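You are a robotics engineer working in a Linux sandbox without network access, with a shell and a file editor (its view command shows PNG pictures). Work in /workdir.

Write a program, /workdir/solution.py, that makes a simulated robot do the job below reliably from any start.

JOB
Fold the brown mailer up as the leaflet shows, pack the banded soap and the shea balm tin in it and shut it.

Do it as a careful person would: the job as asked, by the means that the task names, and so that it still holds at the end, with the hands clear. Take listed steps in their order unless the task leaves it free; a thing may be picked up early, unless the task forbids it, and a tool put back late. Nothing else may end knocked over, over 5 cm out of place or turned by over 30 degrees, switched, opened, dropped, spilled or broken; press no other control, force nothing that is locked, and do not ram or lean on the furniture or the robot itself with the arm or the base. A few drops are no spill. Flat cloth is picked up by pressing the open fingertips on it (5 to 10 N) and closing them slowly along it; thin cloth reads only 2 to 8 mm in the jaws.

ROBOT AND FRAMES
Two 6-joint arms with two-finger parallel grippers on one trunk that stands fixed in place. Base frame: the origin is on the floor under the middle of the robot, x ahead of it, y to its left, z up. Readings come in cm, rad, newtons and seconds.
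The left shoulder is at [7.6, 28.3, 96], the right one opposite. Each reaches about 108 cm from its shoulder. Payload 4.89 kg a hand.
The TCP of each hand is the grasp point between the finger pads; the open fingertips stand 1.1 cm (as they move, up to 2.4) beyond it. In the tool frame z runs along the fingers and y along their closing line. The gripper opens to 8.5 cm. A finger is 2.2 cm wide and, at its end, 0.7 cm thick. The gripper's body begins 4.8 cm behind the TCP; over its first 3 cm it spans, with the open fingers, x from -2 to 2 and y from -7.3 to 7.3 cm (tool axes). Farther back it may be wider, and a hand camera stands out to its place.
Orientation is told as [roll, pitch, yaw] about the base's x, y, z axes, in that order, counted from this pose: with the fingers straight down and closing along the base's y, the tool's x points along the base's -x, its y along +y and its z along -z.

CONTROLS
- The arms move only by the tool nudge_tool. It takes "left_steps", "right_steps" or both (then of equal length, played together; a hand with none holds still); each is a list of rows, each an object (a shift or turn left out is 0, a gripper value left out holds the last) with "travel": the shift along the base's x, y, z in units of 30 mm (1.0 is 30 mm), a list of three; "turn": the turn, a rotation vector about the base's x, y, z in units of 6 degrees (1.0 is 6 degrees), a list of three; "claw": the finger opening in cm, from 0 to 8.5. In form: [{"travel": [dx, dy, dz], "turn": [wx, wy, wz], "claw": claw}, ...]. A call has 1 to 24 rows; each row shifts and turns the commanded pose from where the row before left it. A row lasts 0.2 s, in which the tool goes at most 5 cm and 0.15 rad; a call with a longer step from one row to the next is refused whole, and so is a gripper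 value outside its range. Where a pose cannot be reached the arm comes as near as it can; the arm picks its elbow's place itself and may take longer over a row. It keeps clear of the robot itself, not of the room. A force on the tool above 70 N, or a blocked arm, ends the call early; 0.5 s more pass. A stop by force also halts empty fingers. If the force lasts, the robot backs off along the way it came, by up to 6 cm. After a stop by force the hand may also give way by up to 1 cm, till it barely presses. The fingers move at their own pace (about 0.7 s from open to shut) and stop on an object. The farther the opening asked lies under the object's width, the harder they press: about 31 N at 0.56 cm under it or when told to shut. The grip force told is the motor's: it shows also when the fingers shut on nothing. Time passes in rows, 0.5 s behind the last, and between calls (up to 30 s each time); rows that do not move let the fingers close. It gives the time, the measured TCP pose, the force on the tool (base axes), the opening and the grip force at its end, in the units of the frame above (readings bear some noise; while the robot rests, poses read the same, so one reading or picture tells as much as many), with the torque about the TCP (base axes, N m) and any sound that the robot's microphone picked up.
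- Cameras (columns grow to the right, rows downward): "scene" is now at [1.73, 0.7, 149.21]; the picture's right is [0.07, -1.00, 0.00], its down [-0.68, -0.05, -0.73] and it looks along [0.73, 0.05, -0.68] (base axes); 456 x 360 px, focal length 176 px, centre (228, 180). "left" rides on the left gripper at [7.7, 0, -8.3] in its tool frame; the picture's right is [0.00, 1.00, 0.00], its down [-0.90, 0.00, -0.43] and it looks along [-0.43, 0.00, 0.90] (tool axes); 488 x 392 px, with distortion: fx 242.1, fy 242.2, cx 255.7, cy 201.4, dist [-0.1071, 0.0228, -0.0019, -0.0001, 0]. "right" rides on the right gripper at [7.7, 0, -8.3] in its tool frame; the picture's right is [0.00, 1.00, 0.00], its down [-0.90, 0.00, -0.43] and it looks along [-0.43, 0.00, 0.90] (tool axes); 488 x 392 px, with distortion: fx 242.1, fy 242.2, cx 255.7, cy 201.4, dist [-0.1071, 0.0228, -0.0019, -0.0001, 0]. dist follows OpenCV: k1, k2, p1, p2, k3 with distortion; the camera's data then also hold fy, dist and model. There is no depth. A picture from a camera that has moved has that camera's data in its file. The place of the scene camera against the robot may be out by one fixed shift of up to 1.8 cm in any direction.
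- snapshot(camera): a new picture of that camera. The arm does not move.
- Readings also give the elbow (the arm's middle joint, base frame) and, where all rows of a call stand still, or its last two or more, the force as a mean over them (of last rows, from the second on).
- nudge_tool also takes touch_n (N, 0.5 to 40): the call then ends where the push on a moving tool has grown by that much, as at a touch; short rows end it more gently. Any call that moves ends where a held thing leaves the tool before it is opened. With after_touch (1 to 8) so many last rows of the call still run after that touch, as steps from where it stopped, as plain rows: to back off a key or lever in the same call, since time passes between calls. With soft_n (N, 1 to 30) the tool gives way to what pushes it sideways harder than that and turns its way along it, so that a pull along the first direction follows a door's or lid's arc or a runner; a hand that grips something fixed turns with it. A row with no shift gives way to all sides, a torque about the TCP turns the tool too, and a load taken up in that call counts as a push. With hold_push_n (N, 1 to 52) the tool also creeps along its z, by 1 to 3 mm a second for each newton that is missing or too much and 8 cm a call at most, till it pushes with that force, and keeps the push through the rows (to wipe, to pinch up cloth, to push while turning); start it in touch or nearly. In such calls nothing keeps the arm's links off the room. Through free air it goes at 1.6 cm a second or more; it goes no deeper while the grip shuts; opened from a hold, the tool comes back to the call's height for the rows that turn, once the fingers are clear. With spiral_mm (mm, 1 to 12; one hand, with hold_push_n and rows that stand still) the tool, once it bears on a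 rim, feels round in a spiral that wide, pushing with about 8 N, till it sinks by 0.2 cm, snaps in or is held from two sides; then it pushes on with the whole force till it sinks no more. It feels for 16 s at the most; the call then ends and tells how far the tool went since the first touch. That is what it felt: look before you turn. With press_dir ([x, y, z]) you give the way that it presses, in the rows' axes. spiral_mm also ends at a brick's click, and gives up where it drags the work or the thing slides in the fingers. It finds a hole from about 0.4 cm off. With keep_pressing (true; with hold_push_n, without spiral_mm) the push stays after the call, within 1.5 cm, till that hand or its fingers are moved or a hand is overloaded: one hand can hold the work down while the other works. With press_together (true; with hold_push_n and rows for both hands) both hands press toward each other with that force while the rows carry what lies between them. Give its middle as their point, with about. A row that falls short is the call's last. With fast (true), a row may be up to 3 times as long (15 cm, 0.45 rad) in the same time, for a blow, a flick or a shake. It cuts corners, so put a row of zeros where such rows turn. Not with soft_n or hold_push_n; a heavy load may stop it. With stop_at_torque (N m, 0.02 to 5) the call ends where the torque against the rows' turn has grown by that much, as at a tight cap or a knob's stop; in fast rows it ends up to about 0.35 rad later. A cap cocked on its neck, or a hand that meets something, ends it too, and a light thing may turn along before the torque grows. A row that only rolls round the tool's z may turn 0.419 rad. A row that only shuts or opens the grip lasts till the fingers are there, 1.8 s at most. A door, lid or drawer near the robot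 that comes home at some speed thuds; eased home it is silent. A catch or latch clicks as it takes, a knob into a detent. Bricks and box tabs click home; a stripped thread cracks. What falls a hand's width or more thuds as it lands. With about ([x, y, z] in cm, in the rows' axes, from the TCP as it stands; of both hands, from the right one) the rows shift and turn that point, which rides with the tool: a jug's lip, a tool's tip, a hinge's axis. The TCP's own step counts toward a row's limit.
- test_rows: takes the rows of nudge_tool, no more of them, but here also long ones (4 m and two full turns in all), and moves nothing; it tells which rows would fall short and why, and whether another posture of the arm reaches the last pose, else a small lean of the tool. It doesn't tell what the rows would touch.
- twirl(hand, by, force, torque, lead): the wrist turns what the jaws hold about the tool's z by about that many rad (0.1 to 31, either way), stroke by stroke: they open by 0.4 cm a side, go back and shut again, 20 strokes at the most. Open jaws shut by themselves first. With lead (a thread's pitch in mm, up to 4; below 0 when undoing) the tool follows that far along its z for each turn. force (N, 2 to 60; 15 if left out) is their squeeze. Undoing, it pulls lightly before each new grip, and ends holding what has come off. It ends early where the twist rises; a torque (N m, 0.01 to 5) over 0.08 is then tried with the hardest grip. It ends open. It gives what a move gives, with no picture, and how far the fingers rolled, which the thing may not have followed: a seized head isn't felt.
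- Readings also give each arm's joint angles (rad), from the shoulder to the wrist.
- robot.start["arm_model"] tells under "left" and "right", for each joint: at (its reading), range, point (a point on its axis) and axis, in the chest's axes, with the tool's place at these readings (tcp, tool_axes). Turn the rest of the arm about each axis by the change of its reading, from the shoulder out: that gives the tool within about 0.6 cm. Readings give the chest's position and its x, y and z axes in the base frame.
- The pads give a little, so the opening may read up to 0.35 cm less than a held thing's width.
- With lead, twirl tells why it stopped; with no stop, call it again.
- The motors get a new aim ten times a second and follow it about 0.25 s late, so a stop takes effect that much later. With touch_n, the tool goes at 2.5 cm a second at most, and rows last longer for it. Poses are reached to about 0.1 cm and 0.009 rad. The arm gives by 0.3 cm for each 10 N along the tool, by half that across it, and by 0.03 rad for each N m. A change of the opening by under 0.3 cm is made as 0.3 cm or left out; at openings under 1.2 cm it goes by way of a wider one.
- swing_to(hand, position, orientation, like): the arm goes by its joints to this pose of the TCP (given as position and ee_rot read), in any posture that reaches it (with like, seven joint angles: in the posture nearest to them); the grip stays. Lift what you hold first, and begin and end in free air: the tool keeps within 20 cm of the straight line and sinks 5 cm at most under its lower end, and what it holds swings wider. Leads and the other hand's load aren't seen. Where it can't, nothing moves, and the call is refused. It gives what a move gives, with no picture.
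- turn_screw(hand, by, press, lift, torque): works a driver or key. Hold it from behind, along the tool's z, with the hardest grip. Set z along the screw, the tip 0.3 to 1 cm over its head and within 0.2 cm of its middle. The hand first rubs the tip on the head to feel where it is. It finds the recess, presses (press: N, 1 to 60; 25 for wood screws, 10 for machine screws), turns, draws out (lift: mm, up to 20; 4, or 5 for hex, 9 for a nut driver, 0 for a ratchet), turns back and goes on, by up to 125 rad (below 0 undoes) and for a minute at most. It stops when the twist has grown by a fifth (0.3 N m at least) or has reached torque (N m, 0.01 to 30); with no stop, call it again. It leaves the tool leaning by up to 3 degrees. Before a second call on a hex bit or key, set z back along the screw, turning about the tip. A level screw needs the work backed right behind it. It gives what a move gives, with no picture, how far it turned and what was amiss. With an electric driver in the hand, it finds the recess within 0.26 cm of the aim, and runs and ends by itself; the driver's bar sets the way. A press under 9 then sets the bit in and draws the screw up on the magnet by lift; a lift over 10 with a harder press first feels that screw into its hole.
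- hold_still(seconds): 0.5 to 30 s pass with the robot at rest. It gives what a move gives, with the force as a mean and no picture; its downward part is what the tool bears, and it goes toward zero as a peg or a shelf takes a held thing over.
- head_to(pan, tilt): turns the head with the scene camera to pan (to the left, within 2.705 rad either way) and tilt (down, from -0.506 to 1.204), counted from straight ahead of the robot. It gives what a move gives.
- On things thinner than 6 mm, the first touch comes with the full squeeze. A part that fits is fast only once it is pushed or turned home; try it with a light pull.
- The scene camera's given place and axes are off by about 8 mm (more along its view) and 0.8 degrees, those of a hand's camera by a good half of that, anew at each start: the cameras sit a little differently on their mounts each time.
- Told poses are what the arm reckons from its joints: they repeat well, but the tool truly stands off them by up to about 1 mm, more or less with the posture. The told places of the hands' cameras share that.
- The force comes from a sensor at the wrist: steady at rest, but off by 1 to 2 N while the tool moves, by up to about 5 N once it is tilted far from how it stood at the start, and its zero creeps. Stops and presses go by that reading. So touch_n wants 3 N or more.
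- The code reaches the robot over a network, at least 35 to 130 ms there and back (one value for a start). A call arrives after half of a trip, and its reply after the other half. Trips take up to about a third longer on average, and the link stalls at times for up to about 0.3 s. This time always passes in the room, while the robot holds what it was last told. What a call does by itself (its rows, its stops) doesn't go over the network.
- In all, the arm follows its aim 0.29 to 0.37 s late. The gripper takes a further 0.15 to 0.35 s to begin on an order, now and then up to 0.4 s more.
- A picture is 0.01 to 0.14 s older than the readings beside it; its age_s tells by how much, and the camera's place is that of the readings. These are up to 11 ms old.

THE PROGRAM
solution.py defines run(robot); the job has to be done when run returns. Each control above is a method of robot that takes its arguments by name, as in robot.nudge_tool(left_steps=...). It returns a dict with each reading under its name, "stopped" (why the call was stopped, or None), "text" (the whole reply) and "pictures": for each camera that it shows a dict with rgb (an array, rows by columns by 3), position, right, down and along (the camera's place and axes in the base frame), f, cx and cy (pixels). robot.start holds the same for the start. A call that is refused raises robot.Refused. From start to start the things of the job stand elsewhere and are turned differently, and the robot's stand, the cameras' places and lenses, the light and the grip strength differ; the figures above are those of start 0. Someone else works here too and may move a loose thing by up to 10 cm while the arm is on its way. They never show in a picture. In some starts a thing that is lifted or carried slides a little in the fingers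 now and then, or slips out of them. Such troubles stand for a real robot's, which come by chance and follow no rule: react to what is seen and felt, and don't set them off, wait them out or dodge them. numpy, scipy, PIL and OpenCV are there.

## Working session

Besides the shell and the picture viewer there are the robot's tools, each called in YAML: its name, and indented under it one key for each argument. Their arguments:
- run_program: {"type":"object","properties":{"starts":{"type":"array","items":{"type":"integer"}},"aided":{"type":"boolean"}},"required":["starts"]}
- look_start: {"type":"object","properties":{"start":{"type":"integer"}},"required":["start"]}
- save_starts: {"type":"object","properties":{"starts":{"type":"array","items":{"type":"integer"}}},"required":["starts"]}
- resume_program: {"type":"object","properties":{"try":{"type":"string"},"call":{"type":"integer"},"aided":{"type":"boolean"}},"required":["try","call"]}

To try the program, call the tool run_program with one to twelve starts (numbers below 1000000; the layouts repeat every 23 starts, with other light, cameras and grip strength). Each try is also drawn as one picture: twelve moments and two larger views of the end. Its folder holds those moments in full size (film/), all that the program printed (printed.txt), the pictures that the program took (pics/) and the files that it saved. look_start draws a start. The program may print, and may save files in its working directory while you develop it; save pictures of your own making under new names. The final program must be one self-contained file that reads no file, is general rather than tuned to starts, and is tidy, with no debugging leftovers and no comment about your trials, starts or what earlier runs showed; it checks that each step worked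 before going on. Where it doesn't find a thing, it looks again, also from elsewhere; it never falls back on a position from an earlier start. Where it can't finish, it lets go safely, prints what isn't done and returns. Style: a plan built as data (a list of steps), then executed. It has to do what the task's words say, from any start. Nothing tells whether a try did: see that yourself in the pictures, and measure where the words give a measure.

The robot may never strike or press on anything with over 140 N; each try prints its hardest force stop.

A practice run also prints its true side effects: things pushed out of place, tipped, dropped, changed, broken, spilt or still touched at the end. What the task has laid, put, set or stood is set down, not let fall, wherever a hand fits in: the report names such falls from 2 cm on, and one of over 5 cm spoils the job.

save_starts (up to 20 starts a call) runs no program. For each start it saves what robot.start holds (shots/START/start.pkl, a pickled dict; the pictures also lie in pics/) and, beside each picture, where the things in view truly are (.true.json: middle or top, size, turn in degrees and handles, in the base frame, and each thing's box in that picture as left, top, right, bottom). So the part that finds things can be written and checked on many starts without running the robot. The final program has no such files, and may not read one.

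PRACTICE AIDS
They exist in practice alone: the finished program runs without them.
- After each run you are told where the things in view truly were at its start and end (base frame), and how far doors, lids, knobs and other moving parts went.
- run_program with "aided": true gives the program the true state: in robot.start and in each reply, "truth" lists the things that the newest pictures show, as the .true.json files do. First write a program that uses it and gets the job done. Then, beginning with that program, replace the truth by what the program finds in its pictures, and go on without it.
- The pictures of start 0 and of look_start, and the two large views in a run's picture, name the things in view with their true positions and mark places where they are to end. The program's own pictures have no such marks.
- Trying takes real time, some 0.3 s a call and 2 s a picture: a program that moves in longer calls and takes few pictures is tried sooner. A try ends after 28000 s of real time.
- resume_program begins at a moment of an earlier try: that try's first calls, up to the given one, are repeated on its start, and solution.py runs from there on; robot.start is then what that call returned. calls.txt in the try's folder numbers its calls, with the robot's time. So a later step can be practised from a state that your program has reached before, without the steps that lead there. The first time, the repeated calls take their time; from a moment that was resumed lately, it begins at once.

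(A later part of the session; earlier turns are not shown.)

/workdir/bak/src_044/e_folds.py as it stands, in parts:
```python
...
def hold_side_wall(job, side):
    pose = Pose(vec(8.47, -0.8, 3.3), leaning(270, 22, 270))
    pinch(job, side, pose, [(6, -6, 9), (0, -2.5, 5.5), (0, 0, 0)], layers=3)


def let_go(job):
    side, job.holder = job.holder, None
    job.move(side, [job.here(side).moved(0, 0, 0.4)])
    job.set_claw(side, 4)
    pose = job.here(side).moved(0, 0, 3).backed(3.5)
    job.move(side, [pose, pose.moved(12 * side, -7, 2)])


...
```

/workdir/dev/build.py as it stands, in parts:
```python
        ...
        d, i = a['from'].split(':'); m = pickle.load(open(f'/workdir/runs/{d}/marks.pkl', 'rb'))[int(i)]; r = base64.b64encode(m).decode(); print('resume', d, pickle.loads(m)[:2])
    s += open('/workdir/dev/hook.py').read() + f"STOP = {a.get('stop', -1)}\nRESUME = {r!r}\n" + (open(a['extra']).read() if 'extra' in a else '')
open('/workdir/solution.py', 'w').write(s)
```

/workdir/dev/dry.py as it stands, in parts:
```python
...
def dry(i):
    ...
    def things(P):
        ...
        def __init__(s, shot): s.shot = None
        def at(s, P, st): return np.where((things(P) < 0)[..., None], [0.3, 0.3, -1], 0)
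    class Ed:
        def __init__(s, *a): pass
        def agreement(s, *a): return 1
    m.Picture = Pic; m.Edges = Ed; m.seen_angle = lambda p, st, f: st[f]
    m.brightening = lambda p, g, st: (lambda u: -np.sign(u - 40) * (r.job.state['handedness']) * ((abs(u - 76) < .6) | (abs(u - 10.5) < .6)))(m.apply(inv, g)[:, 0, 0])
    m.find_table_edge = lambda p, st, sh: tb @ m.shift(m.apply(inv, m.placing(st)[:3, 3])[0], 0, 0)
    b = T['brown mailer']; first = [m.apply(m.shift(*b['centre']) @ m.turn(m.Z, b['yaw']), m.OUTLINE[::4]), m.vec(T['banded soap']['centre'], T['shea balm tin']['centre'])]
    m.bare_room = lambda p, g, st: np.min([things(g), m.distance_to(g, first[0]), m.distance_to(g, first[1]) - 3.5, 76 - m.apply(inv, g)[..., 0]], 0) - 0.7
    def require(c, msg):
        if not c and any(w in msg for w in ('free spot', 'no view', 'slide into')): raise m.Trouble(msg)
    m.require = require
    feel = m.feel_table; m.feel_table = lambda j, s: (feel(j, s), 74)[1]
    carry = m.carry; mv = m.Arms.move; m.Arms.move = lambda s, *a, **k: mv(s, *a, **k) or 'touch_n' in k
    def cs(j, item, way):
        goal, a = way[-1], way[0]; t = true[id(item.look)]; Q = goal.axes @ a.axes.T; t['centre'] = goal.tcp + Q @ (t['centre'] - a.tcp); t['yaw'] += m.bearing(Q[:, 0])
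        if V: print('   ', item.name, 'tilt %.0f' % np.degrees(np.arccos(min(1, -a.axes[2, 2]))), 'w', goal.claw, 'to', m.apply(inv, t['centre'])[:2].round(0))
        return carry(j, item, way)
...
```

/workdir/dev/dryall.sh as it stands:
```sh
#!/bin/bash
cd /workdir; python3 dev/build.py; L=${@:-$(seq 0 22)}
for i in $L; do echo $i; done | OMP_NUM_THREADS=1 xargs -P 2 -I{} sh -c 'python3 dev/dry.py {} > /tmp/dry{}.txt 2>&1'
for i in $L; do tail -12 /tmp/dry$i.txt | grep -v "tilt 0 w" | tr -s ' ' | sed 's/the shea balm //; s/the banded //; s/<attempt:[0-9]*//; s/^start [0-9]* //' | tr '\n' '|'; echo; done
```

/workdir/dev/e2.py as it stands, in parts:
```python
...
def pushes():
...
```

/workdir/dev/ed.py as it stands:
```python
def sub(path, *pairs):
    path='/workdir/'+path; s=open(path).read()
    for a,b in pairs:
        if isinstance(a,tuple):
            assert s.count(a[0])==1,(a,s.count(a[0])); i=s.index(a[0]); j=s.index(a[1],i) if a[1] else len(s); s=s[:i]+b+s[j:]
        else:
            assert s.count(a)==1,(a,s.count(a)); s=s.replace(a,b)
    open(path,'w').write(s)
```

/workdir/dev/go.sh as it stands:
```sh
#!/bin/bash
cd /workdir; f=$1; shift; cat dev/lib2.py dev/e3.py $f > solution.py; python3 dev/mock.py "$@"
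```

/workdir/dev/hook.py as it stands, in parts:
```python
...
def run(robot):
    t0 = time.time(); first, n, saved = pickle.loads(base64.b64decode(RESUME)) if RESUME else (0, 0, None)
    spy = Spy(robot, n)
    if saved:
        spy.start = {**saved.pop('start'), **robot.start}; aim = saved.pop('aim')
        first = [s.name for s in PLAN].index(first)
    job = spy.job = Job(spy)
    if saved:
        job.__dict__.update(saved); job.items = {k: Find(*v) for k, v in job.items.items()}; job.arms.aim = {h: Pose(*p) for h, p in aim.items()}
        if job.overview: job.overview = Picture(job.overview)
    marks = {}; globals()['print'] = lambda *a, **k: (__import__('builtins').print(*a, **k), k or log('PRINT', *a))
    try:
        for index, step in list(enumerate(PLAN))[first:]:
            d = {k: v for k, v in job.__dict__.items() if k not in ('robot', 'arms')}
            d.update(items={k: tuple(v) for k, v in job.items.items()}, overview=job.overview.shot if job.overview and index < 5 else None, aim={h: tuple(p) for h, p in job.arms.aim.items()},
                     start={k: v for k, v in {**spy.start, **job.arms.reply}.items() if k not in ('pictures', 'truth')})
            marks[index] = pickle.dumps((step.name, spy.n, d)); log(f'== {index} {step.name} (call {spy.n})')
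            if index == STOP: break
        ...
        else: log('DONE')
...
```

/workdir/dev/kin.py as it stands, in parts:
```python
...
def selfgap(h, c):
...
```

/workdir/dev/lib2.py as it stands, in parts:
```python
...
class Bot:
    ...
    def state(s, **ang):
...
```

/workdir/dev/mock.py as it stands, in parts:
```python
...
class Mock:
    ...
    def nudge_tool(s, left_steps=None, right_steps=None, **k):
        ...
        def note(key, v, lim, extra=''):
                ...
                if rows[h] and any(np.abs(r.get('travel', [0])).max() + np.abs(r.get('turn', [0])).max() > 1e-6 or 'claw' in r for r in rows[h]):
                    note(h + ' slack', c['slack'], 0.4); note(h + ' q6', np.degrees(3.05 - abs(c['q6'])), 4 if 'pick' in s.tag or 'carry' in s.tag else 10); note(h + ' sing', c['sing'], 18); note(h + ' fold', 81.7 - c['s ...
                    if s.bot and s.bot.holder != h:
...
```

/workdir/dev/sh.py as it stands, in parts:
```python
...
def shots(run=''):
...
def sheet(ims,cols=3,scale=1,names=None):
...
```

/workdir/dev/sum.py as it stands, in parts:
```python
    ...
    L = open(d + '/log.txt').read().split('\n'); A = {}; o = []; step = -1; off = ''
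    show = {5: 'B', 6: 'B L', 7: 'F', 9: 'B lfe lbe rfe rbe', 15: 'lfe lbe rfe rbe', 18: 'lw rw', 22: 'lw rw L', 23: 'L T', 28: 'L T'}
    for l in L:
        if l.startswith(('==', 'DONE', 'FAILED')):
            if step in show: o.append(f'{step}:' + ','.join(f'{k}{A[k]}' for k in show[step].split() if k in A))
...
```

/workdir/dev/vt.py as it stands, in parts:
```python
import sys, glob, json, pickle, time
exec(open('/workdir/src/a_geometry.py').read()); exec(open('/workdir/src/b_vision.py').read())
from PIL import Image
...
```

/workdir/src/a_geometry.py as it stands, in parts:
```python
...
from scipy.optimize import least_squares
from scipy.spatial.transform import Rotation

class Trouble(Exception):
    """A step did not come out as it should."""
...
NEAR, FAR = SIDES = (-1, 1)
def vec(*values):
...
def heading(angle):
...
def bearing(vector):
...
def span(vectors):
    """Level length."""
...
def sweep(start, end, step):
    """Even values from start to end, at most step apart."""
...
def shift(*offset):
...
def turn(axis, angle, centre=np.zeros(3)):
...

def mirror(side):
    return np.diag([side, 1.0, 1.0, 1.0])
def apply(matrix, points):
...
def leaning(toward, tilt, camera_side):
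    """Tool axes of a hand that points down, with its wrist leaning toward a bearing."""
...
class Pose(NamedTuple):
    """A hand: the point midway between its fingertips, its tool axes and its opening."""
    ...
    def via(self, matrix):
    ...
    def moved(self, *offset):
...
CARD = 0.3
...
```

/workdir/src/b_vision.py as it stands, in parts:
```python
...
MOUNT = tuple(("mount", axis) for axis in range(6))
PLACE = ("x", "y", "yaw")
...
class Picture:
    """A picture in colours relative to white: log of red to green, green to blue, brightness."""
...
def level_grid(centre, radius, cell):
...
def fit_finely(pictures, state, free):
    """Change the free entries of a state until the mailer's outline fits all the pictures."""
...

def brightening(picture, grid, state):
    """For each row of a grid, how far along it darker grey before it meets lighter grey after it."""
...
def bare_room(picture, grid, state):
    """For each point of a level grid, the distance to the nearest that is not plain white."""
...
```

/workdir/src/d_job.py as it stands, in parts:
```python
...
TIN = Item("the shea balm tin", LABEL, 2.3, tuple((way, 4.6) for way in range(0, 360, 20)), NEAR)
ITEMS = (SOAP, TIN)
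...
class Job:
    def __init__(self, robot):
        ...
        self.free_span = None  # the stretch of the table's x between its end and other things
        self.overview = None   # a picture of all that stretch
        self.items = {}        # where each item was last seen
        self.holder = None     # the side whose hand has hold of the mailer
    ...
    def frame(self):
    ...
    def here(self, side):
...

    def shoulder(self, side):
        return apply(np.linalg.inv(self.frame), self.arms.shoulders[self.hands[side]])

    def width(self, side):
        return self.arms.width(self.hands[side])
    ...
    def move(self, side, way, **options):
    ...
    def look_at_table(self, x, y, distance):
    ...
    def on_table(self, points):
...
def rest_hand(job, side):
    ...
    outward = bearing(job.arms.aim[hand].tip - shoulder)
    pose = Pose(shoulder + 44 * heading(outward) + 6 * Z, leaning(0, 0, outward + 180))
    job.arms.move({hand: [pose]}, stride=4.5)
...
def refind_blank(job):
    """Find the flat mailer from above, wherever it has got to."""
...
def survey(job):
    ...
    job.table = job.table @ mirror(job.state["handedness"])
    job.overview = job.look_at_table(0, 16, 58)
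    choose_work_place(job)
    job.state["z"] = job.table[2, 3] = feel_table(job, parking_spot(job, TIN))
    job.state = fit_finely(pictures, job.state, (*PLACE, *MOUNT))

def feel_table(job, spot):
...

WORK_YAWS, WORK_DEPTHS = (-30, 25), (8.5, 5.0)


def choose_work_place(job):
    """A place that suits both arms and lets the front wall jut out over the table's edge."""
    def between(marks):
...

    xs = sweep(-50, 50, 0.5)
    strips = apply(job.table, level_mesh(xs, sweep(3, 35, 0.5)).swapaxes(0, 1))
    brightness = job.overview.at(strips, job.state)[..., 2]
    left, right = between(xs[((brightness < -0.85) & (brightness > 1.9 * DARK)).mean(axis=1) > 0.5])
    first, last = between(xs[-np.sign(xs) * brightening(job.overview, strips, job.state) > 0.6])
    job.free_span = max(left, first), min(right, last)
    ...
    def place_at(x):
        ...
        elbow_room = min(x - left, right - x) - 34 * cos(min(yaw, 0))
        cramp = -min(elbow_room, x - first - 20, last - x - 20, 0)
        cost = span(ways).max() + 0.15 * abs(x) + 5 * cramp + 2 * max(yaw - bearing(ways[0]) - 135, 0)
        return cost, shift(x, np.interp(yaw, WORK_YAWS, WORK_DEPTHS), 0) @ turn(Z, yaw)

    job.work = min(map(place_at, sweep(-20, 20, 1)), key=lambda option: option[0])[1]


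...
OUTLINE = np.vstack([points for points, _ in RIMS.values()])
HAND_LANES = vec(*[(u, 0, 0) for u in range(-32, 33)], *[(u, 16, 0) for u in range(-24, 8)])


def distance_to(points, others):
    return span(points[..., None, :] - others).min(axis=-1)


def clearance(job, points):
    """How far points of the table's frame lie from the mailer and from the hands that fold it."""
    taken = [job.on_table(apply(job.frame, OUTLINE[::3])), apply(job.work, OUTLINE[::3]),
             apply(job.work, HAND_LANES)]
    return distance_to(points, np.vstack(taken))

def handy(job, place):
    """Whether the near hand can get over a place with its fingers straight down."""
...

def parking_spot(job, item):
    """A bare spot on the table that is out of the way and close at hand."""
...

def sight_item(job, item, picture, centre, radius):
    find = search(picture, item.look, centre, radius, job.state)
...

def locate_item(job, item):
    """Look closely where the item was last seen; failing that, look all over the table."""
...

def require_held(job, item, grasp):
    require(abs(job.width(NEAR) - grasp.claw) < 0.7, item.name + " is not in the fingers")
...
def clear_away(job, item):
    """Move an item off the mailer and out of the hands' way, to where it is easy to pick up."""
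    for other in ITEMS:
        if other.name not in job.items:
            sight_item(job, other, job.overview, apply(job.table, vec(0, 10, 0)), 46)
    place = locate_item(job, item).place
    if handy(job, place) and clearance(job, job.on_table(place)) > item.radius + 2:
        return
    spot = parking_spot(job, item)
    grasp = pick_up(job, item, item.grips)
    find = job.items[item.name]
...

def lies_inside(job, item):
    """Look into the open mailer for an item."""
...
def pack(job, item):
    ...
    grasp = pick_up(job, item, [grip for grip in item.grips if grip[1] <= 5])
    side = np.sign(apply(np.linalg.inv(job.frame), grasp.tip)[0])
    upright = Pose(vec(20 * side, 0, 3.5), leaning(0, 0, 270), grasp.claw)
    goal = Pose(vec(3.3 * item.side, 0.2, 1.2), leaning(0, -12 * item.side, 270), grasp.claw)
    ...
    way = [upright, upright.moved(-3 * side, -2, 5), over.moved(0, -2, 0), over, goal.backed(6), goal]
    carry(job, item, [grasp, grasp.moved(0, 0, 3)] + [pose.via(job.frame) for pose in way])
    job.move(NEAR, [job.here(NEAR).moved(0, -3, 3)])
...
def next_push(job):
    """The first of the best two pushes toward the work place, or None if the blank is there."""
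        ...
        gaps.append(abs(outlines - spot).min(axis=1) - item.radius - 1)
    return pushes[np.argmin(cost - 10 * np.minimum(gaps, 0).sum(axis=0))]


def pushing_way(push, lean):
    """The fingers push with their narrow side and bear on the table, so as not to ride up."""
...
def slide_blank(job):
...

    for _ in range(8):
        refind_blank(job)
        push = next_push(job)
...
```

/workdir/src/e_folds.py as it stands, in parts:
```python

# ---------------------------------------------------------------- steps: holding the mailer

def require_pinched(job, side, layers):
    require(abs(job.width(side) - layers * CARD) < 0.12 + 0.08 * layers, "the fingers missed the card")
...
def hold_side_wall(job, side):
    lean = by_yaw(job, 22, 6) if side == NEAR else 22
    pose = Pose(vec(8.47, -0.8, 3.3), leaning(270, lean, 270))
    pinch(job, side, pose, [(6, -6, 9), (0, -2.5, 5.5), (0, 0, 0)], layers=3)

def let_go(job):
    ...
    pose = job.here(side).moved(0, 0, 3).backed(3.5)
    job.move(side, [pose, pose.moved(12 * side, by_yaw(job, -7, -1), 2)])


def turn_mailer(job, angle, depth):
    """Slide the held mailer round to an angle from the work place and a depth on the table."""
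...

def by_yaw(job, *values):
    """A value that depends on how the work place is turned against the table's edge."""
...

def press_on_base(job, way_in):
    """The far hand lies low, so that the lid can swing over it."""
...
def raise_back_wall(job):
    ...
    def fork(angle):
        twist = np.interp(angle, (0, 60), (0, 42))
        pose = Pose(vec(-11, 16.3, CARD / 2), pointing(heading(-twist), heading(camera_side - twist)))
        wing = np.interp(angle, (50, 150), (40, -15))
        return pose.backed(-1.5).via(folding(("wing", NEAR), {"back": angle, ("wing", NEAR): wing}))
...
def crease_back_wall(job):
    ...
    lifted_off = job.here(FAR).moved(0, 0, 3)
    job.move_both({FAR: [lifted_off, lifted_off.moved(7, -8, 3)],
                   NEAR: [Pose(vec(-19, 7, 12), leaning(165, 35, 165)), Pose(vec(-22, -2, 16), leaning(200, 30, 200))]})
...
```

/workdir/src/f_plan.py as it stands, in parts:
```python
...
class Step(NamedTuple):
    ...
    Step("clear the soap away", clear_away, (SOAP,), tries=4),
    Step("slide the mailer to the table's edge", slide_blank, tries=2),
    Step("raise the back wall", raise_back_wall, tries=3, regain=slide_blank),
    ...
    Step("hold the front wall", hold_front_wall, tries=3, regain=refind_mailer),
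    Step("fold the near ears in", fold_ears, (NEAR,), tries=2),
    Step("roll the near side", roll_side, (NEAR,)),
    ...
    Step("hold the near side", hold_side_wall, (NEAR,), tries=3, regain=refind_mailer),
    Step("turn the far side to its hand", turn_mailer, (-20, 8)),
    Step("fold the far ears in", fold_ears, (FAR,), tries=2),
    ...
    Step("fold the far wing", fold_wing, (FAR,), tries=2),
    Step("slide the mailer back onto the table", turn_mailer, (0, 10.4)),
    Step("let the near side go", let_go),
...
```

```bash
cd /workdir && cat > /tmp/e.py <<'EOF'
exec(open('/workdir/dev/ed.py').read())
sub('src/d_job.py',
 ('2 * max(yaw - bearing(ways[0]) - 135, 0)', '2 * max(yaw - bearing(ways[0]) - 128, 0)'),
 ('sweep(-20, 20, 1)), key=lambda option: option[0])[1]\n', '''sweep(-26, 26, 1)), key=lambda option: option[0])[1]


def by_yaw(job, *values):
    """A value that depends on how the work place is turned against the table's edge."""
    return np.interp(bearing(job.work[:, 0]), WORK_YAWS, values)


def station(job, yaws, depths):
    """Another place for the mailer, in the table's frame, at the same stretch of the table."""
    return shift(job.work[0, 3], by_yaw(job, *depths), 0) @ turn(Z, by_yaw(job, *yaws))
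'''),
 ('WORK_YAWS, WORK_DEPTHS = (-30, 25), (8.5, 5.0)\n', '''WORK_YAWS, WORK_DEPTHS = (-30, 25), (8.5, 5.0)
FOR_NEAR_SIDE = (-30, 0), (8.5, 10)
FOR_FAR_SIDE = (-50, -5), (8, 11)
FOR_PACKING = (-30, 0), (10.4, 12)
'''),
 (('    taken = [job.on_table', '    return distance_to(points, np.vstack'), '''    taken = [job.on_table(apply(job.frame, OUTLINE[::3])), apply(job.work, OUTLINE[::3]),
             apply(job.work, WING_LANE), apply(station(job, *FOR_NEAR_SIDE), SIDE_LANE)]
'''),
 (('HAND_LANES = ', '\n\n\ndef distance_to'), '''SIDE_LANE = vec(*[(u, 0, 0) for u in range(-32, 33)])
WING_LANE = vec(*[(u, 16, 0) for u in range(-24, 8)])'''),
 (('    def shoulder(self, side):', '    def width(self, side)'), ''))
sub('src/e_folds.py',
 ('''    lean = by_yaw(job, 22, 6) if side == NEAR else 22
    pose = Pose(vec(8.47, -0.8, 3.3), leaning(270, lean, 270))
''', '''    pose = Pose(vec(8.47, -0.8, 3.3), leaning(270, 22, 270))
'''),
 ('pose.moved(12 * side, by_yaw(job, -7, -1), 2)', 'pose.moved(12 * side, -7, 2)'),
 (('def by_yaw(job', 'def press_on_base'), ''),
 (('def turn_mailer', '\n\n# ------'), '''def turn_mailer(job, yaws, depths):
    """Slide the held mailer round to another station."""
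    goal = job.table @ station(job, yaws, depths)
    change = np.linalg.inv(job.frame) @ goal
    if abs(bearing(change[:, 0])) < 8:
        return
    grip, layers = job.here(job.holder), round(job.width(job.holder) / CARD)
    way = [grip.via(shift(*share * change[:3, 3]) @ turn(Z, share * bearing(change[:, 0])))
           for share in sweep(0, 1, 0.17)]
    job.move(job.holder, [pose.moved(0, 0, 0.5) for pose in way] + way[-1:])
    require_pinched(job, job.holder, layers)
    job.state.update(x=goal[0, 3], y=goal[1, 3], yaw=bearing(goal[:, 1]) - 90)
'''),
 ('np.interp(angle, (0, 60), (0, 42))', 'np.interp(angle, (0, 60), (0, by_yaw(job, 42, 16)))'),
 ('np.interp(angle, (50, 150), (40, -15))', 'np.interp(angle, (50, 150), (40, by_yaw(job, -15, -25)))'))
sub('src/f_plan.py',
 ('    Step("fold the near ears in"', '    Step("turn the near side to its hand", turn_mailer, FOR_NEAR_SIDE),\n    Step("fold the near ears in"'),
 ('(-20, 8)', 'FOR_FAR_SIDE'), ('(0, 10.4)', 'FOR_PACKING'))
sub('dev/sum.py', (("    show = {", "\n    for l in L"), "    show = {5: 'B', 6: 'B L', 7: 'F', 10: 'B lfe lbe rfe rbe', 16: 'lfe lbe rfe rbe', 19: 'lw rw', 23: 'lw rw L', 24: 'L T', 29: 'L T'}"))
sub('dev/mock.py', ("note(h + ' fold', 81.7 - c['slack'], 20)", "note(h + ' fold', 81.7 - c['slack'], 19.6); note(h + ' self', kin.selfgap(h, c)[0], 6); note(h + ' q4', 273 - np.degrees(c['q4']), 8)"))
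EOF
python3 /tmp/e.py; python3 dev/build.py; python3 dev/dry.py 12 21 | grep -v "wrist low"
```

```text
start 12 #70 look:681<confirm:1126: left plate 1.7 w2
start 12 #72 press_on:1073<raise_front_wall:1206: left plate 1.7 w2; right fold 18.9 
start 12 #73 press_on:1074<raise_front_wall:1206: right fold 19.2 ; left plate 1.7 w2
start 12 #77 raise_front_wall:1211<attempt:1394: right fold 18.6 
start 12 #214 shut_lid:1327<attempt:1394: right fold 19.1 
dry 12 right 221 calls 449 s shoulders [ 53. -71.] [-23. -36.]
start 21 #62 raise_back_wall:1167<attempt:1394: right q6 2.0 
start 21 #63 raise_back_wall:1168<attempt:1394: right q6 3.3 
start 21 #64 raise_back_wall:1169<attempt:1394: right q6 3.3 
start 21 #67 raise_back_wall:1172<attempt:1394: right q6 3.3 ; right fold 18.1 
start 21 #68 raise_back_wall:1173<attempt:1394: right fold 18.1 
start 21 #69 raise_back_wall:1175<attempt:1394: right fold 19.2 
start 21 #70 raise_back_wall:1176<attempt:1394: right fold 18.6 
start 21 #78 crease_back_wall:1193<attempt:1394: left plate 0.2 w2
start 21 #79 look:681<confirm:1126: left plate 0.2 w2
start 21 #81 press_on:1073<raise_front_wall:1206: left plate 0.2 w2
start 21 #82 press_on:1074<raise_front_wall:1206: left plate 0.2 w2
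start 21 #83 raise_front_wall:1207<attempt:1394: left plate 0.6 w2
start 21 #191 pick_up:912<pack:971: right low -0.8 2
dry 21 right 232 calls 472 s shoulders [ 38. -64.] [-38. -29.]
```

```bash
cd /workdir && cat > /tmp/e.py <<'EOF'
exec(open('/workdir/dev/ed.py').read())
sub('src/d_job.py', ('xs = sweep(-50, 50, 0.5)', 'xs = sweep(-60, 60, 0.5)'))
sub('src/e_folds.py', ('lifted_off.moved(7, -8, 3)', 'lifted_off.moved(by_yaw(job, 7, 12), by_yaw(job, -8, -3), 3)'))
EOF
python3 /tmp/e.py; python3 dev/build.py; V=1 python3 dev/dry.py 12 21 | grep -v "wrist low"
```

```text
    the banded soap tilt 0 w 5.0 to [69. 19.]
    push 14 [40.1  7.8] 2
    push 10 [35.1  3.6] -19
    push 6.5 [40.6  6.4] -22
    push 4 [44.5  4.9] -21
    push 2.2 [42.4  5. ] -24
    push None [42.4  5. ] -24
start 12 #72 press_on:1073<raise_front_wall:1206: right fold 18.9 
start 12 #73 press_on:1074<raise_front_wall:1206: right fold 19.2 
start 12 #77 raise_front_wall:1211<attempt:1394: right fold 18.6 
    the banded soap tilt 0 w 5.0 to [41. 10.]
    the shea balm tin tilt 0 w 4.6 to [47. 10.]
start 12 #214 shut_lid:1327<attempt:1394: right fold 19.1 
dry 12 right 221 calls 449 s shoulders [ 53. -71.] [-23. -36.]
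    the shea balm tin tilt 0 w 4.6 to [70. 37.]
    the banded soap tilt 0 w 5.0 to [54. 34.]
    push 12 [41.9 11.3] 15
    push 12 [39.4  5.2] -11
    push 1.4 [39.3  5.9] -13
start 21 #50 look:681<refind_blank:728: gap 0.7 ('link', 'camhead')
    push 0.7 [38.6  6.1] -14
    push 0.7 [38.8  6.5] -15
start 21 #56 look:681<refind_blank:728: gap -0.1 ('link', 'camhead')
    push 0.7 [38.1  6.7] -15
    push 0.7 [38.8  6.5] -15
    push 0.7 [38.1  6.7] -15
slide the mailer to the table's edge: the mailer does not slide into place
    push 0.7 [38.8  6.5] -15
    push 0.7 [38.1  6.7] -15
    push 0.7 [38.8  6.5] -15
    push 0.7 [38.1  6.7] -15
    push 0.7 [38.8  6.5] -15
    push 0.7 [38.1  6.7] -15
    push 0.7 [38.8  6.5] -15
    push 0.7 [38.1  6.7] -15
slide the mailer to the table's edge: the mailer does not slide into place
dry 21 right 92 calls 224 s shoulders [ 46. -68.] [-30. -32.]
```

```bash
cd /workdir && cat > /tmp/e.py <<'EOF'
exec(open('/workdir/dev/ed.py').read())
sub('src/a_geometry.py', ('def mirror(side):', '''def part_of(change, share):
    """A share of a level shift and turn."""
    return shift(*share * change[:3, 3]) @ turn(Z, share * bearing(change[:, 0]))


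def mirror(side):'''))
sub('src/d_job.py', ('44 * heading(outward) + 6 * Z', '37 * heading(outward) + 6 * Z'),
 (('    taken = [job.on_table', '    return distance_to(points, np.vstack'), '''    away = np.linalg.inv(job.table @ job.work) @ job.frame
    taken = [apply(job.work @ part_of(away, share), OUTLINE[::3]) for share in sweep(0, 1, 0.25)]
    taken += [apply(job.work, WING_LANE), apply(station(job, *FOR_NEAR_SIDE), SIDE_LANE)]
'''),
 ('''    return span(points[..., None, :] - others).min(axis=-1)
''','''    return KDTree(others[:, :2]).query(points[..., :2])[0]
'''))
sub('src/a_geometry.py', ('from scipy.spatial.transform', 'from scipy.spatial import KDTree\nfrom scipy.spatial.transform'))
sub('src/e_folds.py', (('    way = [grip.via(shift(*share', '    job.move(job.holder, [pose.moved(0, 0, 0.5)'), '    way = [grip.via(part_of(change, share)) for share in sweep(0, 1, 0.17)]\n'))
EOF
python3 /tmp/e.py; python3 dev/build.py; V=1 python3 dev/dry.py 21 | grep -v "wrist low"
```

```text
    the shea balm tin tilt 0 w 4.6 to [70. 37.]
    the banded soap tilt 0 w 5.0 to [70. 50.]
    push 14 [43.8 11.3] 18
    push 12 [41.6  5. ] -8
    push 12 [44.9 11.7] -28
    push 0.7 [44.4 11.5] -29
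    push 10 [53.5  6.8] -26
    push 2.2 [52.5  6. ] -31
    push 1.4 [52.4  5.3] -28
    push 1.4 [53.7  5.1] -26
slide the mailer to the table's edge: the mailer does not slide into place
    push None [53.7  5.1] -26
start 21 #79 raise_back_wall:1178<attempt:1400: right fold 18.7 
start 21 #80 raise_back_wall:1178<attempt:1400: right fold 19.1 
start 21 #81 raise_back_wall:1179<attempt:1400: right fold 18.6 
start 21 #82 raise_back_wall:1181<attempt:1400: right fold 19.0 
start 21 #83 raise_back_wall:1182<attempt:1400: right fold 19.5 
start 21 #94 press_on:1080<raise_front_wall:1212: right fold 18.9 
start 21 #95 press_on:1081<raise_front_wall:1212: right fold 19.4 
start 21 #99 raise_front_wall:1217<attempt:1400: right fold 19.2 
start 21 #177 let_go:1109<attempt:1400: right fold 19.5 
start 21 #204 pick_up:919<pack:978: right low -0.8 2
    the banded soap tilt 0 w 5.0 to [53. 10.]
    the shea balm tin tilt 0 w 4.6 to [59. 10.]
dry 21 right 245 calls 506 s shoulders [ 46. -68.] [-30. -32.]
```

```bash
cd /workdir && python3 - <<'EOF'
exec(open('dev/sh.py').read())
S=shots('045_start21'); print([(s['n'],s['who'][1]) for s in S][:8])
S2=shots('045_start9')
sheet([S[3]['shot']['rgb'][::-1,::-1],S2[3]['shot']['rgb'][::-1,::-1]],2,1.3)
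EOF
```

```text
[(3, 'refind_blank:703'), (5, 'survey:715'), (7, 'survey:716'), (9, 'survey:722'), (14, 'locate_item:818'), (16, 'locate_item:818'), (18, 'clear_away:896'), (25, 'attempt:1305')]
```

View /workdir/v/a.png

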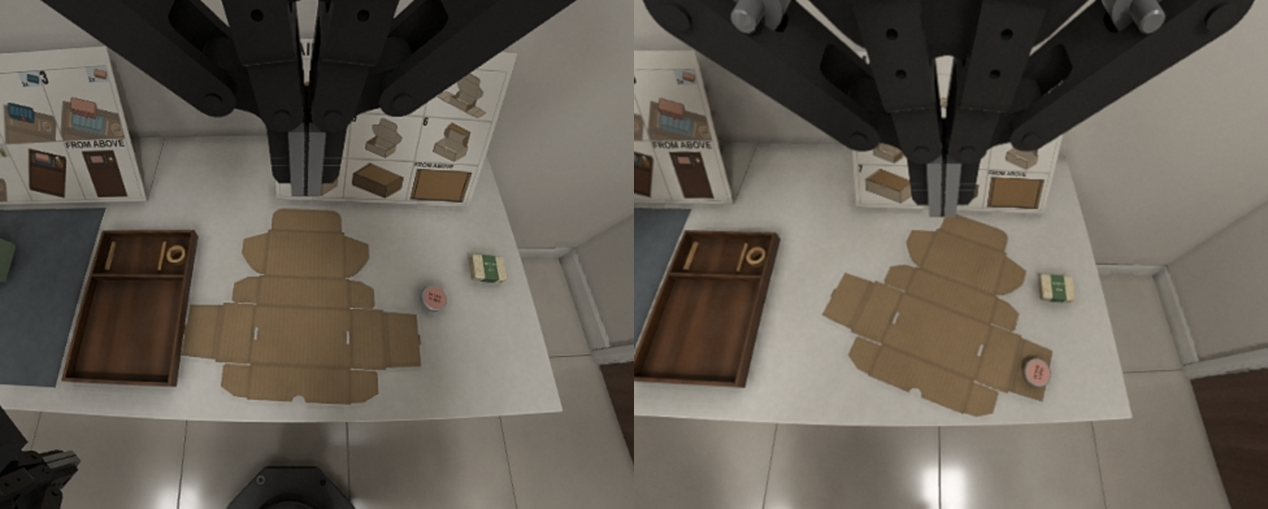

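```bash
cd /workdir && cat > /tmp/e.py <<'EOF'
exec(open('/workdir/dev/ed.py').read())
sub('src/d_job.py',
 ('        self.overview = None   # a picture of all that stretch\n', ''),
 (('    job.overview = job.look_at_table', '    job.state = fit_finely(pictures, job.state, (*PLACE, *MOUNT))'), '''    picture = overview(job)
    choose_work_place(job, picture)
    job.state["z"] = job.table[2, 3] = feel_table(job, parking_spot(job, TIN, picture))
'''),
 ('def choose_work_place(job):', 'def choose_work_place(job, picture):'),
 ('job.overview.at(strips', 'picture.at(strips'), ('brightening(job.overview,', 'brightening(picture,'),
 (('def parking_spot', 'def sight_item'), '''def parking_spot(job, item, picture):
    """A bare spot on the table that is out of the way and close at hand."""
    grid = level_grid(vec(0, 25, 0), 50, 0.5)
    room = bare_room(picture, apply(job.table, grid), job.state)[::2, ::2]
    grid = grid[::2, ::2]
    x, depth = grid[..., 0], grid[..., 1]
    gaps = [room - np.interp(depth, (37, 42), (4.5, 9)), depth - 8, 50 - depth,
            x - job.free_span[0] - 5.5, job.free_span[1] - x - 5.5]
    gaps += [span(grid - job.on_table(find.place)) - 11
             for name, find in job.items.items() if name != item.name]
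    cramp = -np.minimum(gaps, 0).sum(axis=0)
    hindrance = np.maximum(item.radius + 2.5 - clearance(job, grid), 0)
    cost = span(grid - apply(job.work, vec(-30, 10, 0))) - 2 * np.minimum(room, 7)
    cost += 40 * cramp + 30 * hindrance
    for spot in apply(job.table, grid[cramp < 1.5][np.argsort(cost[cramp < 1.5])]):
        if handy(job, spot):
            return spot
    raise Trouble("there is no free spot on the table")


'''),
 ('def locate_item(job, item):', '''def overview(job):
    """A picture of the whole stretch of table, in which the items are sighted."""
    picture = job.look_at_table(0, 16, 58)
    for item in ITEMS:
        sight_item(job, item, picture, apply(job.table, vec(0, 10, 0)), 46)
    return picture


def locate_item(job, item):'''),
 (('    for other in ITEMS:\n        if other.name not in job.items', '    place = locate_item(job, item).place'), ''),
 ('    spot = parking_spot(job, item)\n', '    spot = parking_spot(job, item, overview(job))\n'),
 ('def lies_inside(job, item):', '''def clear_all_away(job):
    for item in ITEMS:
        clear_away(job, item)


def lies_inside(job, item):'''),
 ('''    return pushes[np.argmin(cost - 10 * np.minimum(gaps, 0).sum(axis=0))]
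''', '''    best = np.argmin(cost - 10 * np.minimum(gaps, 0).sum(axis=0))
    require(lengths[best] > 1.5 or first[best] < 7, "the mailer's way is blocked")
    return pushes[best]
'''),
 (('    for _ in range(8):\n        refind_blank', None), '''    for _ in range(12):
        refind_blank(job)
        push = next_push(job)
        if push is None:
            break
        job.move(NEAR, max((pushing_way(push, lean) for lean in range(0, 31, 5)), key=slack))
    require(push is None, "the mailer does not slide into place")
    for item in ITEMS:
        room = clearance(job, job.on_table(job.items[item.name].place))
        require(room > item.radius, item.name + " is in the way")
'''))
sub('src/f_plan.py', ('slide_blank, tries=2)', 'slide_blank, tries=4, regain=clear_all_away)'))
sub('dev/hook.py', ("        if job.overview: job.overview = Picture(job.overview)\n", ""), (" overview=job.overview.shot if job.overview and index < 5 else None,", ""))
sub('dev/dry.py', ("'slide into')", "'slide into', 'is blocked', 'in the way')"),
 (("    b = T['brown mailer']; first", "    def require"), """    b = T['brown mailer']
    m.bare_room = lambda p, g, st: np.min([things(g), m.distance_to(g, m.apply(m.shift(*b['centre']) @ m.turn(m.Z, b['yaw']), np.vstack([m.OUTLINE, m.OUTLINE / 2]))), m.distance_to(g, m.vec(T['banded soap']['centre'], T['shea balm tin']['centre'])) - 3.5, 76 - m.apply(inv, g)[..., 0]], 0) - 0.7
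"""))
sub('dev/dryall.sh', ('tail -12 /tmp/dry$i.txt | grep -v "tilt 0 w"', 'grep -v "tilt 0 w\\|wrist low [1-9]\\|fold 19\\|fold 18.[6-9]" /tmp/dry$i.txt | tail -20'))
EOF
python3 /tmp/e.py; python3 dev/build.py; V=1 python3 dev/dry.py 21 | grep -v "wrist low\|fold 1[89]"; dev/dryall.sh
```

```text
    the shea balm tin tilt 0 w 4.6 to [70. 37.]
    the banded soap tilt 0 w 5.0 to [59. 36.]
    push 14 [43.8 11.3] 18
    push 12 [41.6  5. ] -8
    push 10 [41.1 10.1] -27
    push 12 [52.1  4.7] -24
    push 1.4 [53.4  4.1] -24
    push 2.2 [53.5  5.3] -28
    push 0.7 [52.8  5.4] -29
    push 0.7 [52.2  5.5] -30
    push 0.7 [52.8  5.4] -29
    push 0.7 [52.2  5.5] -30
    push 0.7 [52.8  5.4] -29
    push 0.7 [52.2  5.5] -31
slide the mailer to the table's edge: the mailer does not slide into place
    the banded soap tilt 0 w 5.0 to [42. 27.]
    push 1.4 [53.4  5.3] -29
    push 0.7 [54.1  5.2] -28
    push 0.7 [53.5  5.5] -28
    push 0.7 [53.9  5.3] -27
    push None [53.9  5.3] -27
    the banded soap tilt 0 w 5.0 to [53. 10.]
    the shea balm tin tilt 0 w 4.6 to [59. 10.]
dry 21 right 289 calls 621 s shoulders [ 46. -68.] [-30. -32.]
dry 0 left 225 calls 445 s shoulders [-42. -56.] [ 39. -78.]|
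dry 1 left 229 calls 461 s shoulders [-43. -63.] [ 38. -85.]|
dry 2 left 232 calls 473 s shoulders [-43. -62.] [ 39. -84.]|
dry 3 left 233 calls 470 s shoulders [-37. -55.] [ 43. -81.]|
dry 4 left 231 calls 464 s shoulders [-46. -64.] [ 36. -86.]|
dry 5 left 227 calls 457 s shoulders [-38. -59.] [ 43. -81.]|
dry 6 left 233 calls 466 s shoulders [-40. -55.] [ 41. -77.]|
dry 7 left 230 calls 462 s shoulders [-44. -57.] [ 37. -79.]|
dry 8 left 229 calls 461 s shoulders [-38. -60.] [ 43. -81.]|
dry 9 left 225 calls 453 s shoulders [-38. -65.] [ 44. -87.]|
dry 10 left 227 calls 456 s shoulders [-42. -56.] [ 39. -78.]|
dry 11 left 226 calls 450 s shoulders [-42. -56.] [ 39. -78.]|
dry 12 right 223 calls 455 s shoulders [ 53. -71.] [-23. -36.]|
slide the mailer to the table's edge: the mailer's way is blocked|#72 slide_blank:1081: left item -0.3 |slide the mailer to the table's edge: soap is in the way|dry 13 left 278 calls 555 s shoulders [-44. -57.] [ 37. -79.]|
dry 14 left 229 calls 457 s shoulders [-41. -62.] [ 40. -83.]|
dry 15 left 223 calls 447 s shoulders [-44. -63.] [ 37. -85.]|
dry 16 left 227 calls 458 s shoulders [-44. -57.] [ 37. -79.]|
dry 17 left 228 calls 458 s shoulders [-42. -56.] [ 39. -78.]|
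dry 18 left 224 calls 442 s shoulders [-42. -56.] [ 39. -78.]|
dry 19 left 229 calls 461 s shoulders [-42. -56.] [ 39. -78.]|
dry 20 left 238 calls 495 s shoulders [-38. -58.] [ 43. -81.]|
slide the mailer to the table's edge: the mailer does not slide into place|dry 21 right 289 calls 621 s shoulders [ 46. -68.] [-30. -32.]|
dry 22 left 228 calls 453 s shoulders [-42. -56.] [ 39. -78.]|
```

```bash
cd /workdir && V=1 python3 dev/dry.py 13 20 | cut -c1-100 | tr -s ' ' | tr '\n' '|'
```

```text
 the shea balm tin tilt 25 w 4.6 to [16. 40.]| the banded soap tilt 30 w 6.6 to [28. 27.]| push 2.2 [34.9 12.7] 20|slide the mailer to the table's edge: the mailer's way is blocked| the banded soap tilt 0 w 5.0 to [16. 19.]| push 10 [33.5 7.3] -1| push 14 [47.8 7.5] 3|start 13 #72 slide_blank:1081<attempt:1417: left item -0.3 | push 6.5 [46.7 10.6] -10| push 6.5 [44.3 7.9] -24| push 4 [40.6 8.4] -30| push None [40.6 8.4] -30|slide the mailer to the table's edge: the banded soap is in the way| the banded soap tilt 0 w 5.0 to [21. 30.]| push None [40.6 8.4] -30| the banded soap tilt 0 w 5.0 to [42. 9.]| the shea balm tin tilt 0 w 4.6 to [37. 12.]|dry 13 left 278 calls 555 s shoulders [-44. -57.] [ 37. -79.]| the shea balm tin tilt 30 w 4.6 to [17. 35.]| the banded soap tilt 15 w 5.0 to [17. 49.]| push 12 [42.9 7.2] 7| push 8 [51. 8.4] 9| push 14 [38.5 4.4] -12| push 10 [46.5 9.5] -16| push 6.5 [41.6 8.5] -29| push None [41.6 8.5] -29| the banded soap tilt 0 w 5.0 to [46. 9.]| the shea balm tin tilt 0 w 4.6 to [41. 12.]|dry 20 left 238 calls 495 s shoulders [-38. -58.] [ 43. -81.]|
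```

```bash
cd /workdir && cat > /tmp/e.py <<'EOF'
exec(open('/workdir/dev/ed.py').read())
sub('src/d_job.py',
 ('x - first - 20, last - x - 20', 'x - first - 22, last - x - 22'),
 (('def parking_spot', 'def sight_item'), '''def well_parked(job, item):
    find = job.items.get(item.name)
    return find and handy(job, find.place) and clearance(job, job.on_table(find.place)) > item.radius + 2


def parking_spot(job, item, picture):
    """A bare spot that is out of the way, close at hand, and leaves one for the other item."""
    other, = [each for each in ITEMS if each is not item]
    grid = level_grid(vec(0, 25, 0), 50, 0.5)
    room = bare_room(picture, apply(job.table, grid), job.state)[::2, ::2].ravel()
    spots = grid[::2, ::2].reshape(-1, 3)
    x, depth, _ = spots.T
    gaps = [room - np.interp(depth, (38, 42), (4.5, 7.5)), depth - 8, 50 - depth,
            x - job.free_span[0] - 5.5, job.free_span[1] - x - 5.5]
    if other.name in job.items:
        gaps.append(span(spots - job.on_table(job.items[other.name].place)) - ITEM_SPACING)
    cramp = -np.minimum(gaps, 0).sum(axis=0)
    cost = (span(spots - apply(job.work, vec(-30, 10, 0))) - 2 * np.minimum(room, 7) + 40 * cramp
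            + 30 * np.maximum(item.radius + 2.5 - clearance(job, spots), 0))
    spots = apply(job.table, spots)
    usable = [index for index in np.flatnonzero(cramp < 1.5) if handy(job, spots[index])]
    require(usable, "there is no free spot on the table")
    spots, cost = spots[usable], cost[usable]
    if not well_parked(job, other):
        cost += np.where(span(spots[:, None] - spots) > ITEM_SPACING, 0.9 * cost, cost.max()).min(axis=1)
    return spots[cost.argmin()]


'''),
 ('WING_LANE = ', 'ITEM_SPACING = 10.5\nWING_LANE = '),
 ('part_of(away, share), OUTLINE[::3]) for share in sweep(0, 1, 0.25)]', '''part_of(away, share), scale * OUTLINE)
             for share, scale in product(sweep(0, 1, 0.25), (1, 0.7, 0.4))]'''),
 (('    place = locate_item(job, item).place\n    if handy', '        return\n    spot ='), '''    locate_item(job, item)
    if well_parked(job, item):
'''),
 (('    for item in ITEMS:\n        spot = job.on_table(job.items', '    return pushes[best]'), '''    cost -= 10 * np.minimum(gaps, 0).sum(axis=0)
    gaps = [abs(outlines - job.on_table(job.items[item.name].place) @ (1, 1j, 0)).min(axis=1) - item.radius - 1
            for item in ITEMS]
    best = np.argmin(cost - 10 * np.minimum(gaps, 0).sum(axis=0))
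    require(best == cost.argmin() or lengths[best] > 1, "the mailer's way is blocked")
'''))
EOF
python3 /tmp/e.py; python3 dev/build.py; V=1 python3 dev/dry.py 13 20 21 | grep -v "wrist low\|fold 1[89]" | cut -c1-100 | tr -s ' ' | tr '\n' '|'; V=1 dev/dryall.sh > /dev/null; for i in $(seq 0 22); do echo -n "$i: pushes $(grep -c 'push [0-9]' /tmp/dry$i.txt) "; grep -v "push\|wrist low [1-9]\|fold 1[89]\|^dry" /tmp/dry$i.txt | sed 's/the shea balm //; s/the banded //; s/tilt //' | tr -s ' ' | tr '\n' '|'; echo; done
```

```text
 the shea balm tin tilt 25 w 4.6 to [16. 37.]| the banded soap tilt 30 w 6.6 to [18. 49.]| push 4 [38.9 13. ] 25| push 10 [38. 7.6] 4| push 8 [34.3 4. ] -13| push 10 [37.4 9.4] -30| push 1.4 [38.6 8.7] -30| push None [38.6 8.7] -30| the banded soap tilt 0 w 5.0 to [42. 9.]| the shea balm tin tilt 0 w 4.6 to [37. 12.]|dry 13 left 238 calls 488 s shoulders [-44. -57.] [ 37. -79.]| the shea balm tin tilt 30 w 4.6 to [17. 29.]| the banded soap tilt 15 w 5.0 to [19. 40.]| push 12 [42.9 7.2] 7| push 8 [51. 8.4] 9| push 14 [38.5 4.4] -12| push 10 [46.5 9.5] -16| push 6.5 [41.6 8.5] -29| push None [41.6 8.5] -29| the banded soap tilt 0 w 5.0 to [46. 9.]| the shea balm tin tilt 0 w 4.6 to [41. 12.]|dry 20 left 237 calls 492 s shoulders [-38. -58.] [ 43. -81.]| the shea balm tin tilt 0 w 4.6 to [70. 37.]| the banded soap tilt 0 w 5.0 to [59. 36.]| push 14 [43.8 11.3] 18| push 12 [41.6 5. ] -8| push 10 [41.1 10.1] -27| push 12 [52.1 4.7] -24| push None [52.1 4.7] -24|start 21 #86 raise_front_wall:1240<attempt:1427: left plate 1.7 w2| the banded soap tilt 0 w 5.0 to [51. 10.]|start 21 #198 carry:954<cs:40: right mailer -2.2 camhead| the shea balm tin tilt 0 w 4.6 to [57. 10.]|dry 21 right 235 calls 478 s shoulders [ 44. -67.] [-32. -32.]|0: pushes 2  tin 0 w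 4.6 to [21. 32.]| soap 25 w 5.0 to [17. 43.]| soap 0 w 5.0 to [44. 9.]| tin 0 w 4.6 to [39. 12.]|
1: pushes 3  tin 30 w 4.6 to [31. 32.]| soap 15 w 6.6 to [20. 34.]| soap 0 w 5.0 to [54. 9.]| tin 0 w 4.6 to [48. 12.]|
2: pushes 4  tin 10 w 4.6 to [21. 29.]| soap 45 w 5.0 to [19. 40.]| soap 0 w 5.0 to [48. 9.]| tin 0 w 4.6 to [42. 12.]|
3: pushes 4  tin 15 w 4.6 to [17. 36.]| soap 5 w 6.6 to [18. 48.]| soap 0 w 5.0 to [43. 9.]| tin 0 w 4.6 to [37. 12.]|
4: pushes 4  tin 5 w 4.6 to [34. 33.]| soap 10 w 5.0 to [23. 31.]| soap 0 w 5.0 to [56. 9.]| tin 0 w 4.6 to [51. 12.]|
5: pushes 2  tin 15 w 4.6 to [18. 32.]| soap 30 w 5.0 to [18. 44.]|start 5 #45 look:686<refind_blank:733: left q6 7.5 | soap 0 w 5.0 to [42. 9.]| tin 0 w 4.6 to [37. 12.]|
6: pushes 4  tin 5 w 4.6 to [22. 31.]| soap 5 w 5.0 to [17. 41.]| soap 0 w 5.0 to [48. 9.]| tin 0 w 4.6 to [42. 12.]|
7: pushes 3  tin 20 w 4.6 to [17. 32.]| soap 45 w 5.0 to [18. 44.]| soap 0 w 5.0 to [42. 9.]| tin 0 w 4.6 to [36. 12.]|
8: pushes 3  tin 25 w 4.6 to [17. 32.]| soap 20 w 6.6 to [19. 44.]| soap 0 w 5.0 to [43. 9.]| tin 0 w 4.6 to [37. 12.]|
9: pushes 2  tin 0 w 4.6 to [21. 33.]| soap 45 w 5.0 to [17. 44.]| soap 0 w 5.0 to [45. 9.]| tin 0 w 4.6 to [39. 12.]|
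10: pushes 3  tin 5 w 4.6 to [26. 32.]| soap 35 w 6.6 to [18. 40.]| soap 0 w 5.0 to [50. 9.]| tin 0 w 4.6 to [44. 12.]|
11: pushes 2  tin 20 w 4.6 to [21. 32.]| soap 35 w 5.0 to [17. 43.]| soap 0 w 5.0 to [45. 9.]| tin 0 w 4.6 to [39. 12.]|
12: pushes 5  soap 0 w 5.0 to [69. 19.]| soap 0 w 5.0 to [41. 10.]| tin 0 w 4.6 to [47. 10.]|
13: pushes 5  tin 25 w 4.6 to [16. 37.]| soap 30 w 6.6 to [18. 49.]| soap 0 w 5.0 to [42. 9.]| tin 0 w 4.6 to [37. 12.]|
14: pushes 3  tin 20 w 4.6 to [21. 28.]| soap 25 w 5.0 to [20. 39.]| soap 0 w 5.0 to [46. 9.]| tin 0 w 4.6 to [41. 12.]|
15: pushes 2  tin 0 w 4.6 to [31. 32.]| soap 35 w 6.6 to [20. 34.]| soap 0 w 5.0 to [55. 9.]| tin 0 w 4.6 to [49. 12.]|
16: pushes 2  tin 45 w 4.6 to [18. 32.]| soap 40 w 6.6 to [18. 44.]| soap 0 w 5.0 to [42. 9.]| tin 0 w 4.6 to [36. 12.]|
17: pushes 3  tin 15 w 4.6 to [24. 32.]| soap 5 w 6.6 to [17. 41.]| soap 0 w 5.0 to [49. 9.]| tin 0 w 4.6 to [44. 12.]|
18: pushes 2  tin 5 w 4.6 to [26. 32.]| soap 5 w 5.0 to [18. 40.]| soap 0 w 5.0 to [49. 9.]| tin 0 w 4.6 to [44. 12.]|
19: pushes 3  tin 25 w 4.6 to [18. 32.]| soap 25 w 5.0 to [18. 44.]| soap 0 w 5.0 to [44. 9.]| tin 0 w 4.6 to [39. 12.]|
20: pushes 5  tin 30 w 4.6 to [17. 29.]| soap 15 w 5.0 to [19. 40.]| soap 0 w 5.0 to [46. 9.]| tin 0 w 4.6 to [41. 12.]|
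21: pushes 4  tin 0 w 4.6 to [70. 37.]| soap 0 w 5.0 to [59. 36.]|start 21 #86 raise_front_wall:1240<attempt:1427: left plate 1.7 w2| soap 0 w 5.0 to [51. 10.]|start 21 #198 carry:954<cs:40: right mailer -2.2 camhead| tin 0 w 4.6 to [57. 10.]|
22: pushes 3  tin 15 w 4.6 to [25. 32.]| soap 10 w 5.0 to [17. 40.]| soap 0 w 5.0 to [49. 9.]| tin 0 w 4.6 to [44. 12.]|
```

```bash
cd /workdir && cat > /tmp/e.py <<'EOF'
exec(open('/workdir/dev/ed.py').read())
sub('src/d_job.py',
 ('''    side = np.sign(apply(np.linalg.inv(job.frame), grasp.tip)[0])
''', '''    u = apply(np.linalg.inv(job.frame), grasp.tip)[0]
    side, raised = np.sign(u), grasp.moved(0, 0, 3)
    aside = raised.moved(*side * max(24 - abs(u), 0) * job.frame[:3, 0])
'''),
 ('[grasp, grasp.moved(0, 0, 3)] + [pose.via', '[grasp, raised, aside] + [pose.via'))
EOF
python3 /tmp/e.py; dev/dryall.sh 21
```

```text
#86 raise_front_wall:1242: left plate 1.7 w2|dry 21 right 235 calls 480 s shoulders [ 44. -67.] [-32. -32.]|
```

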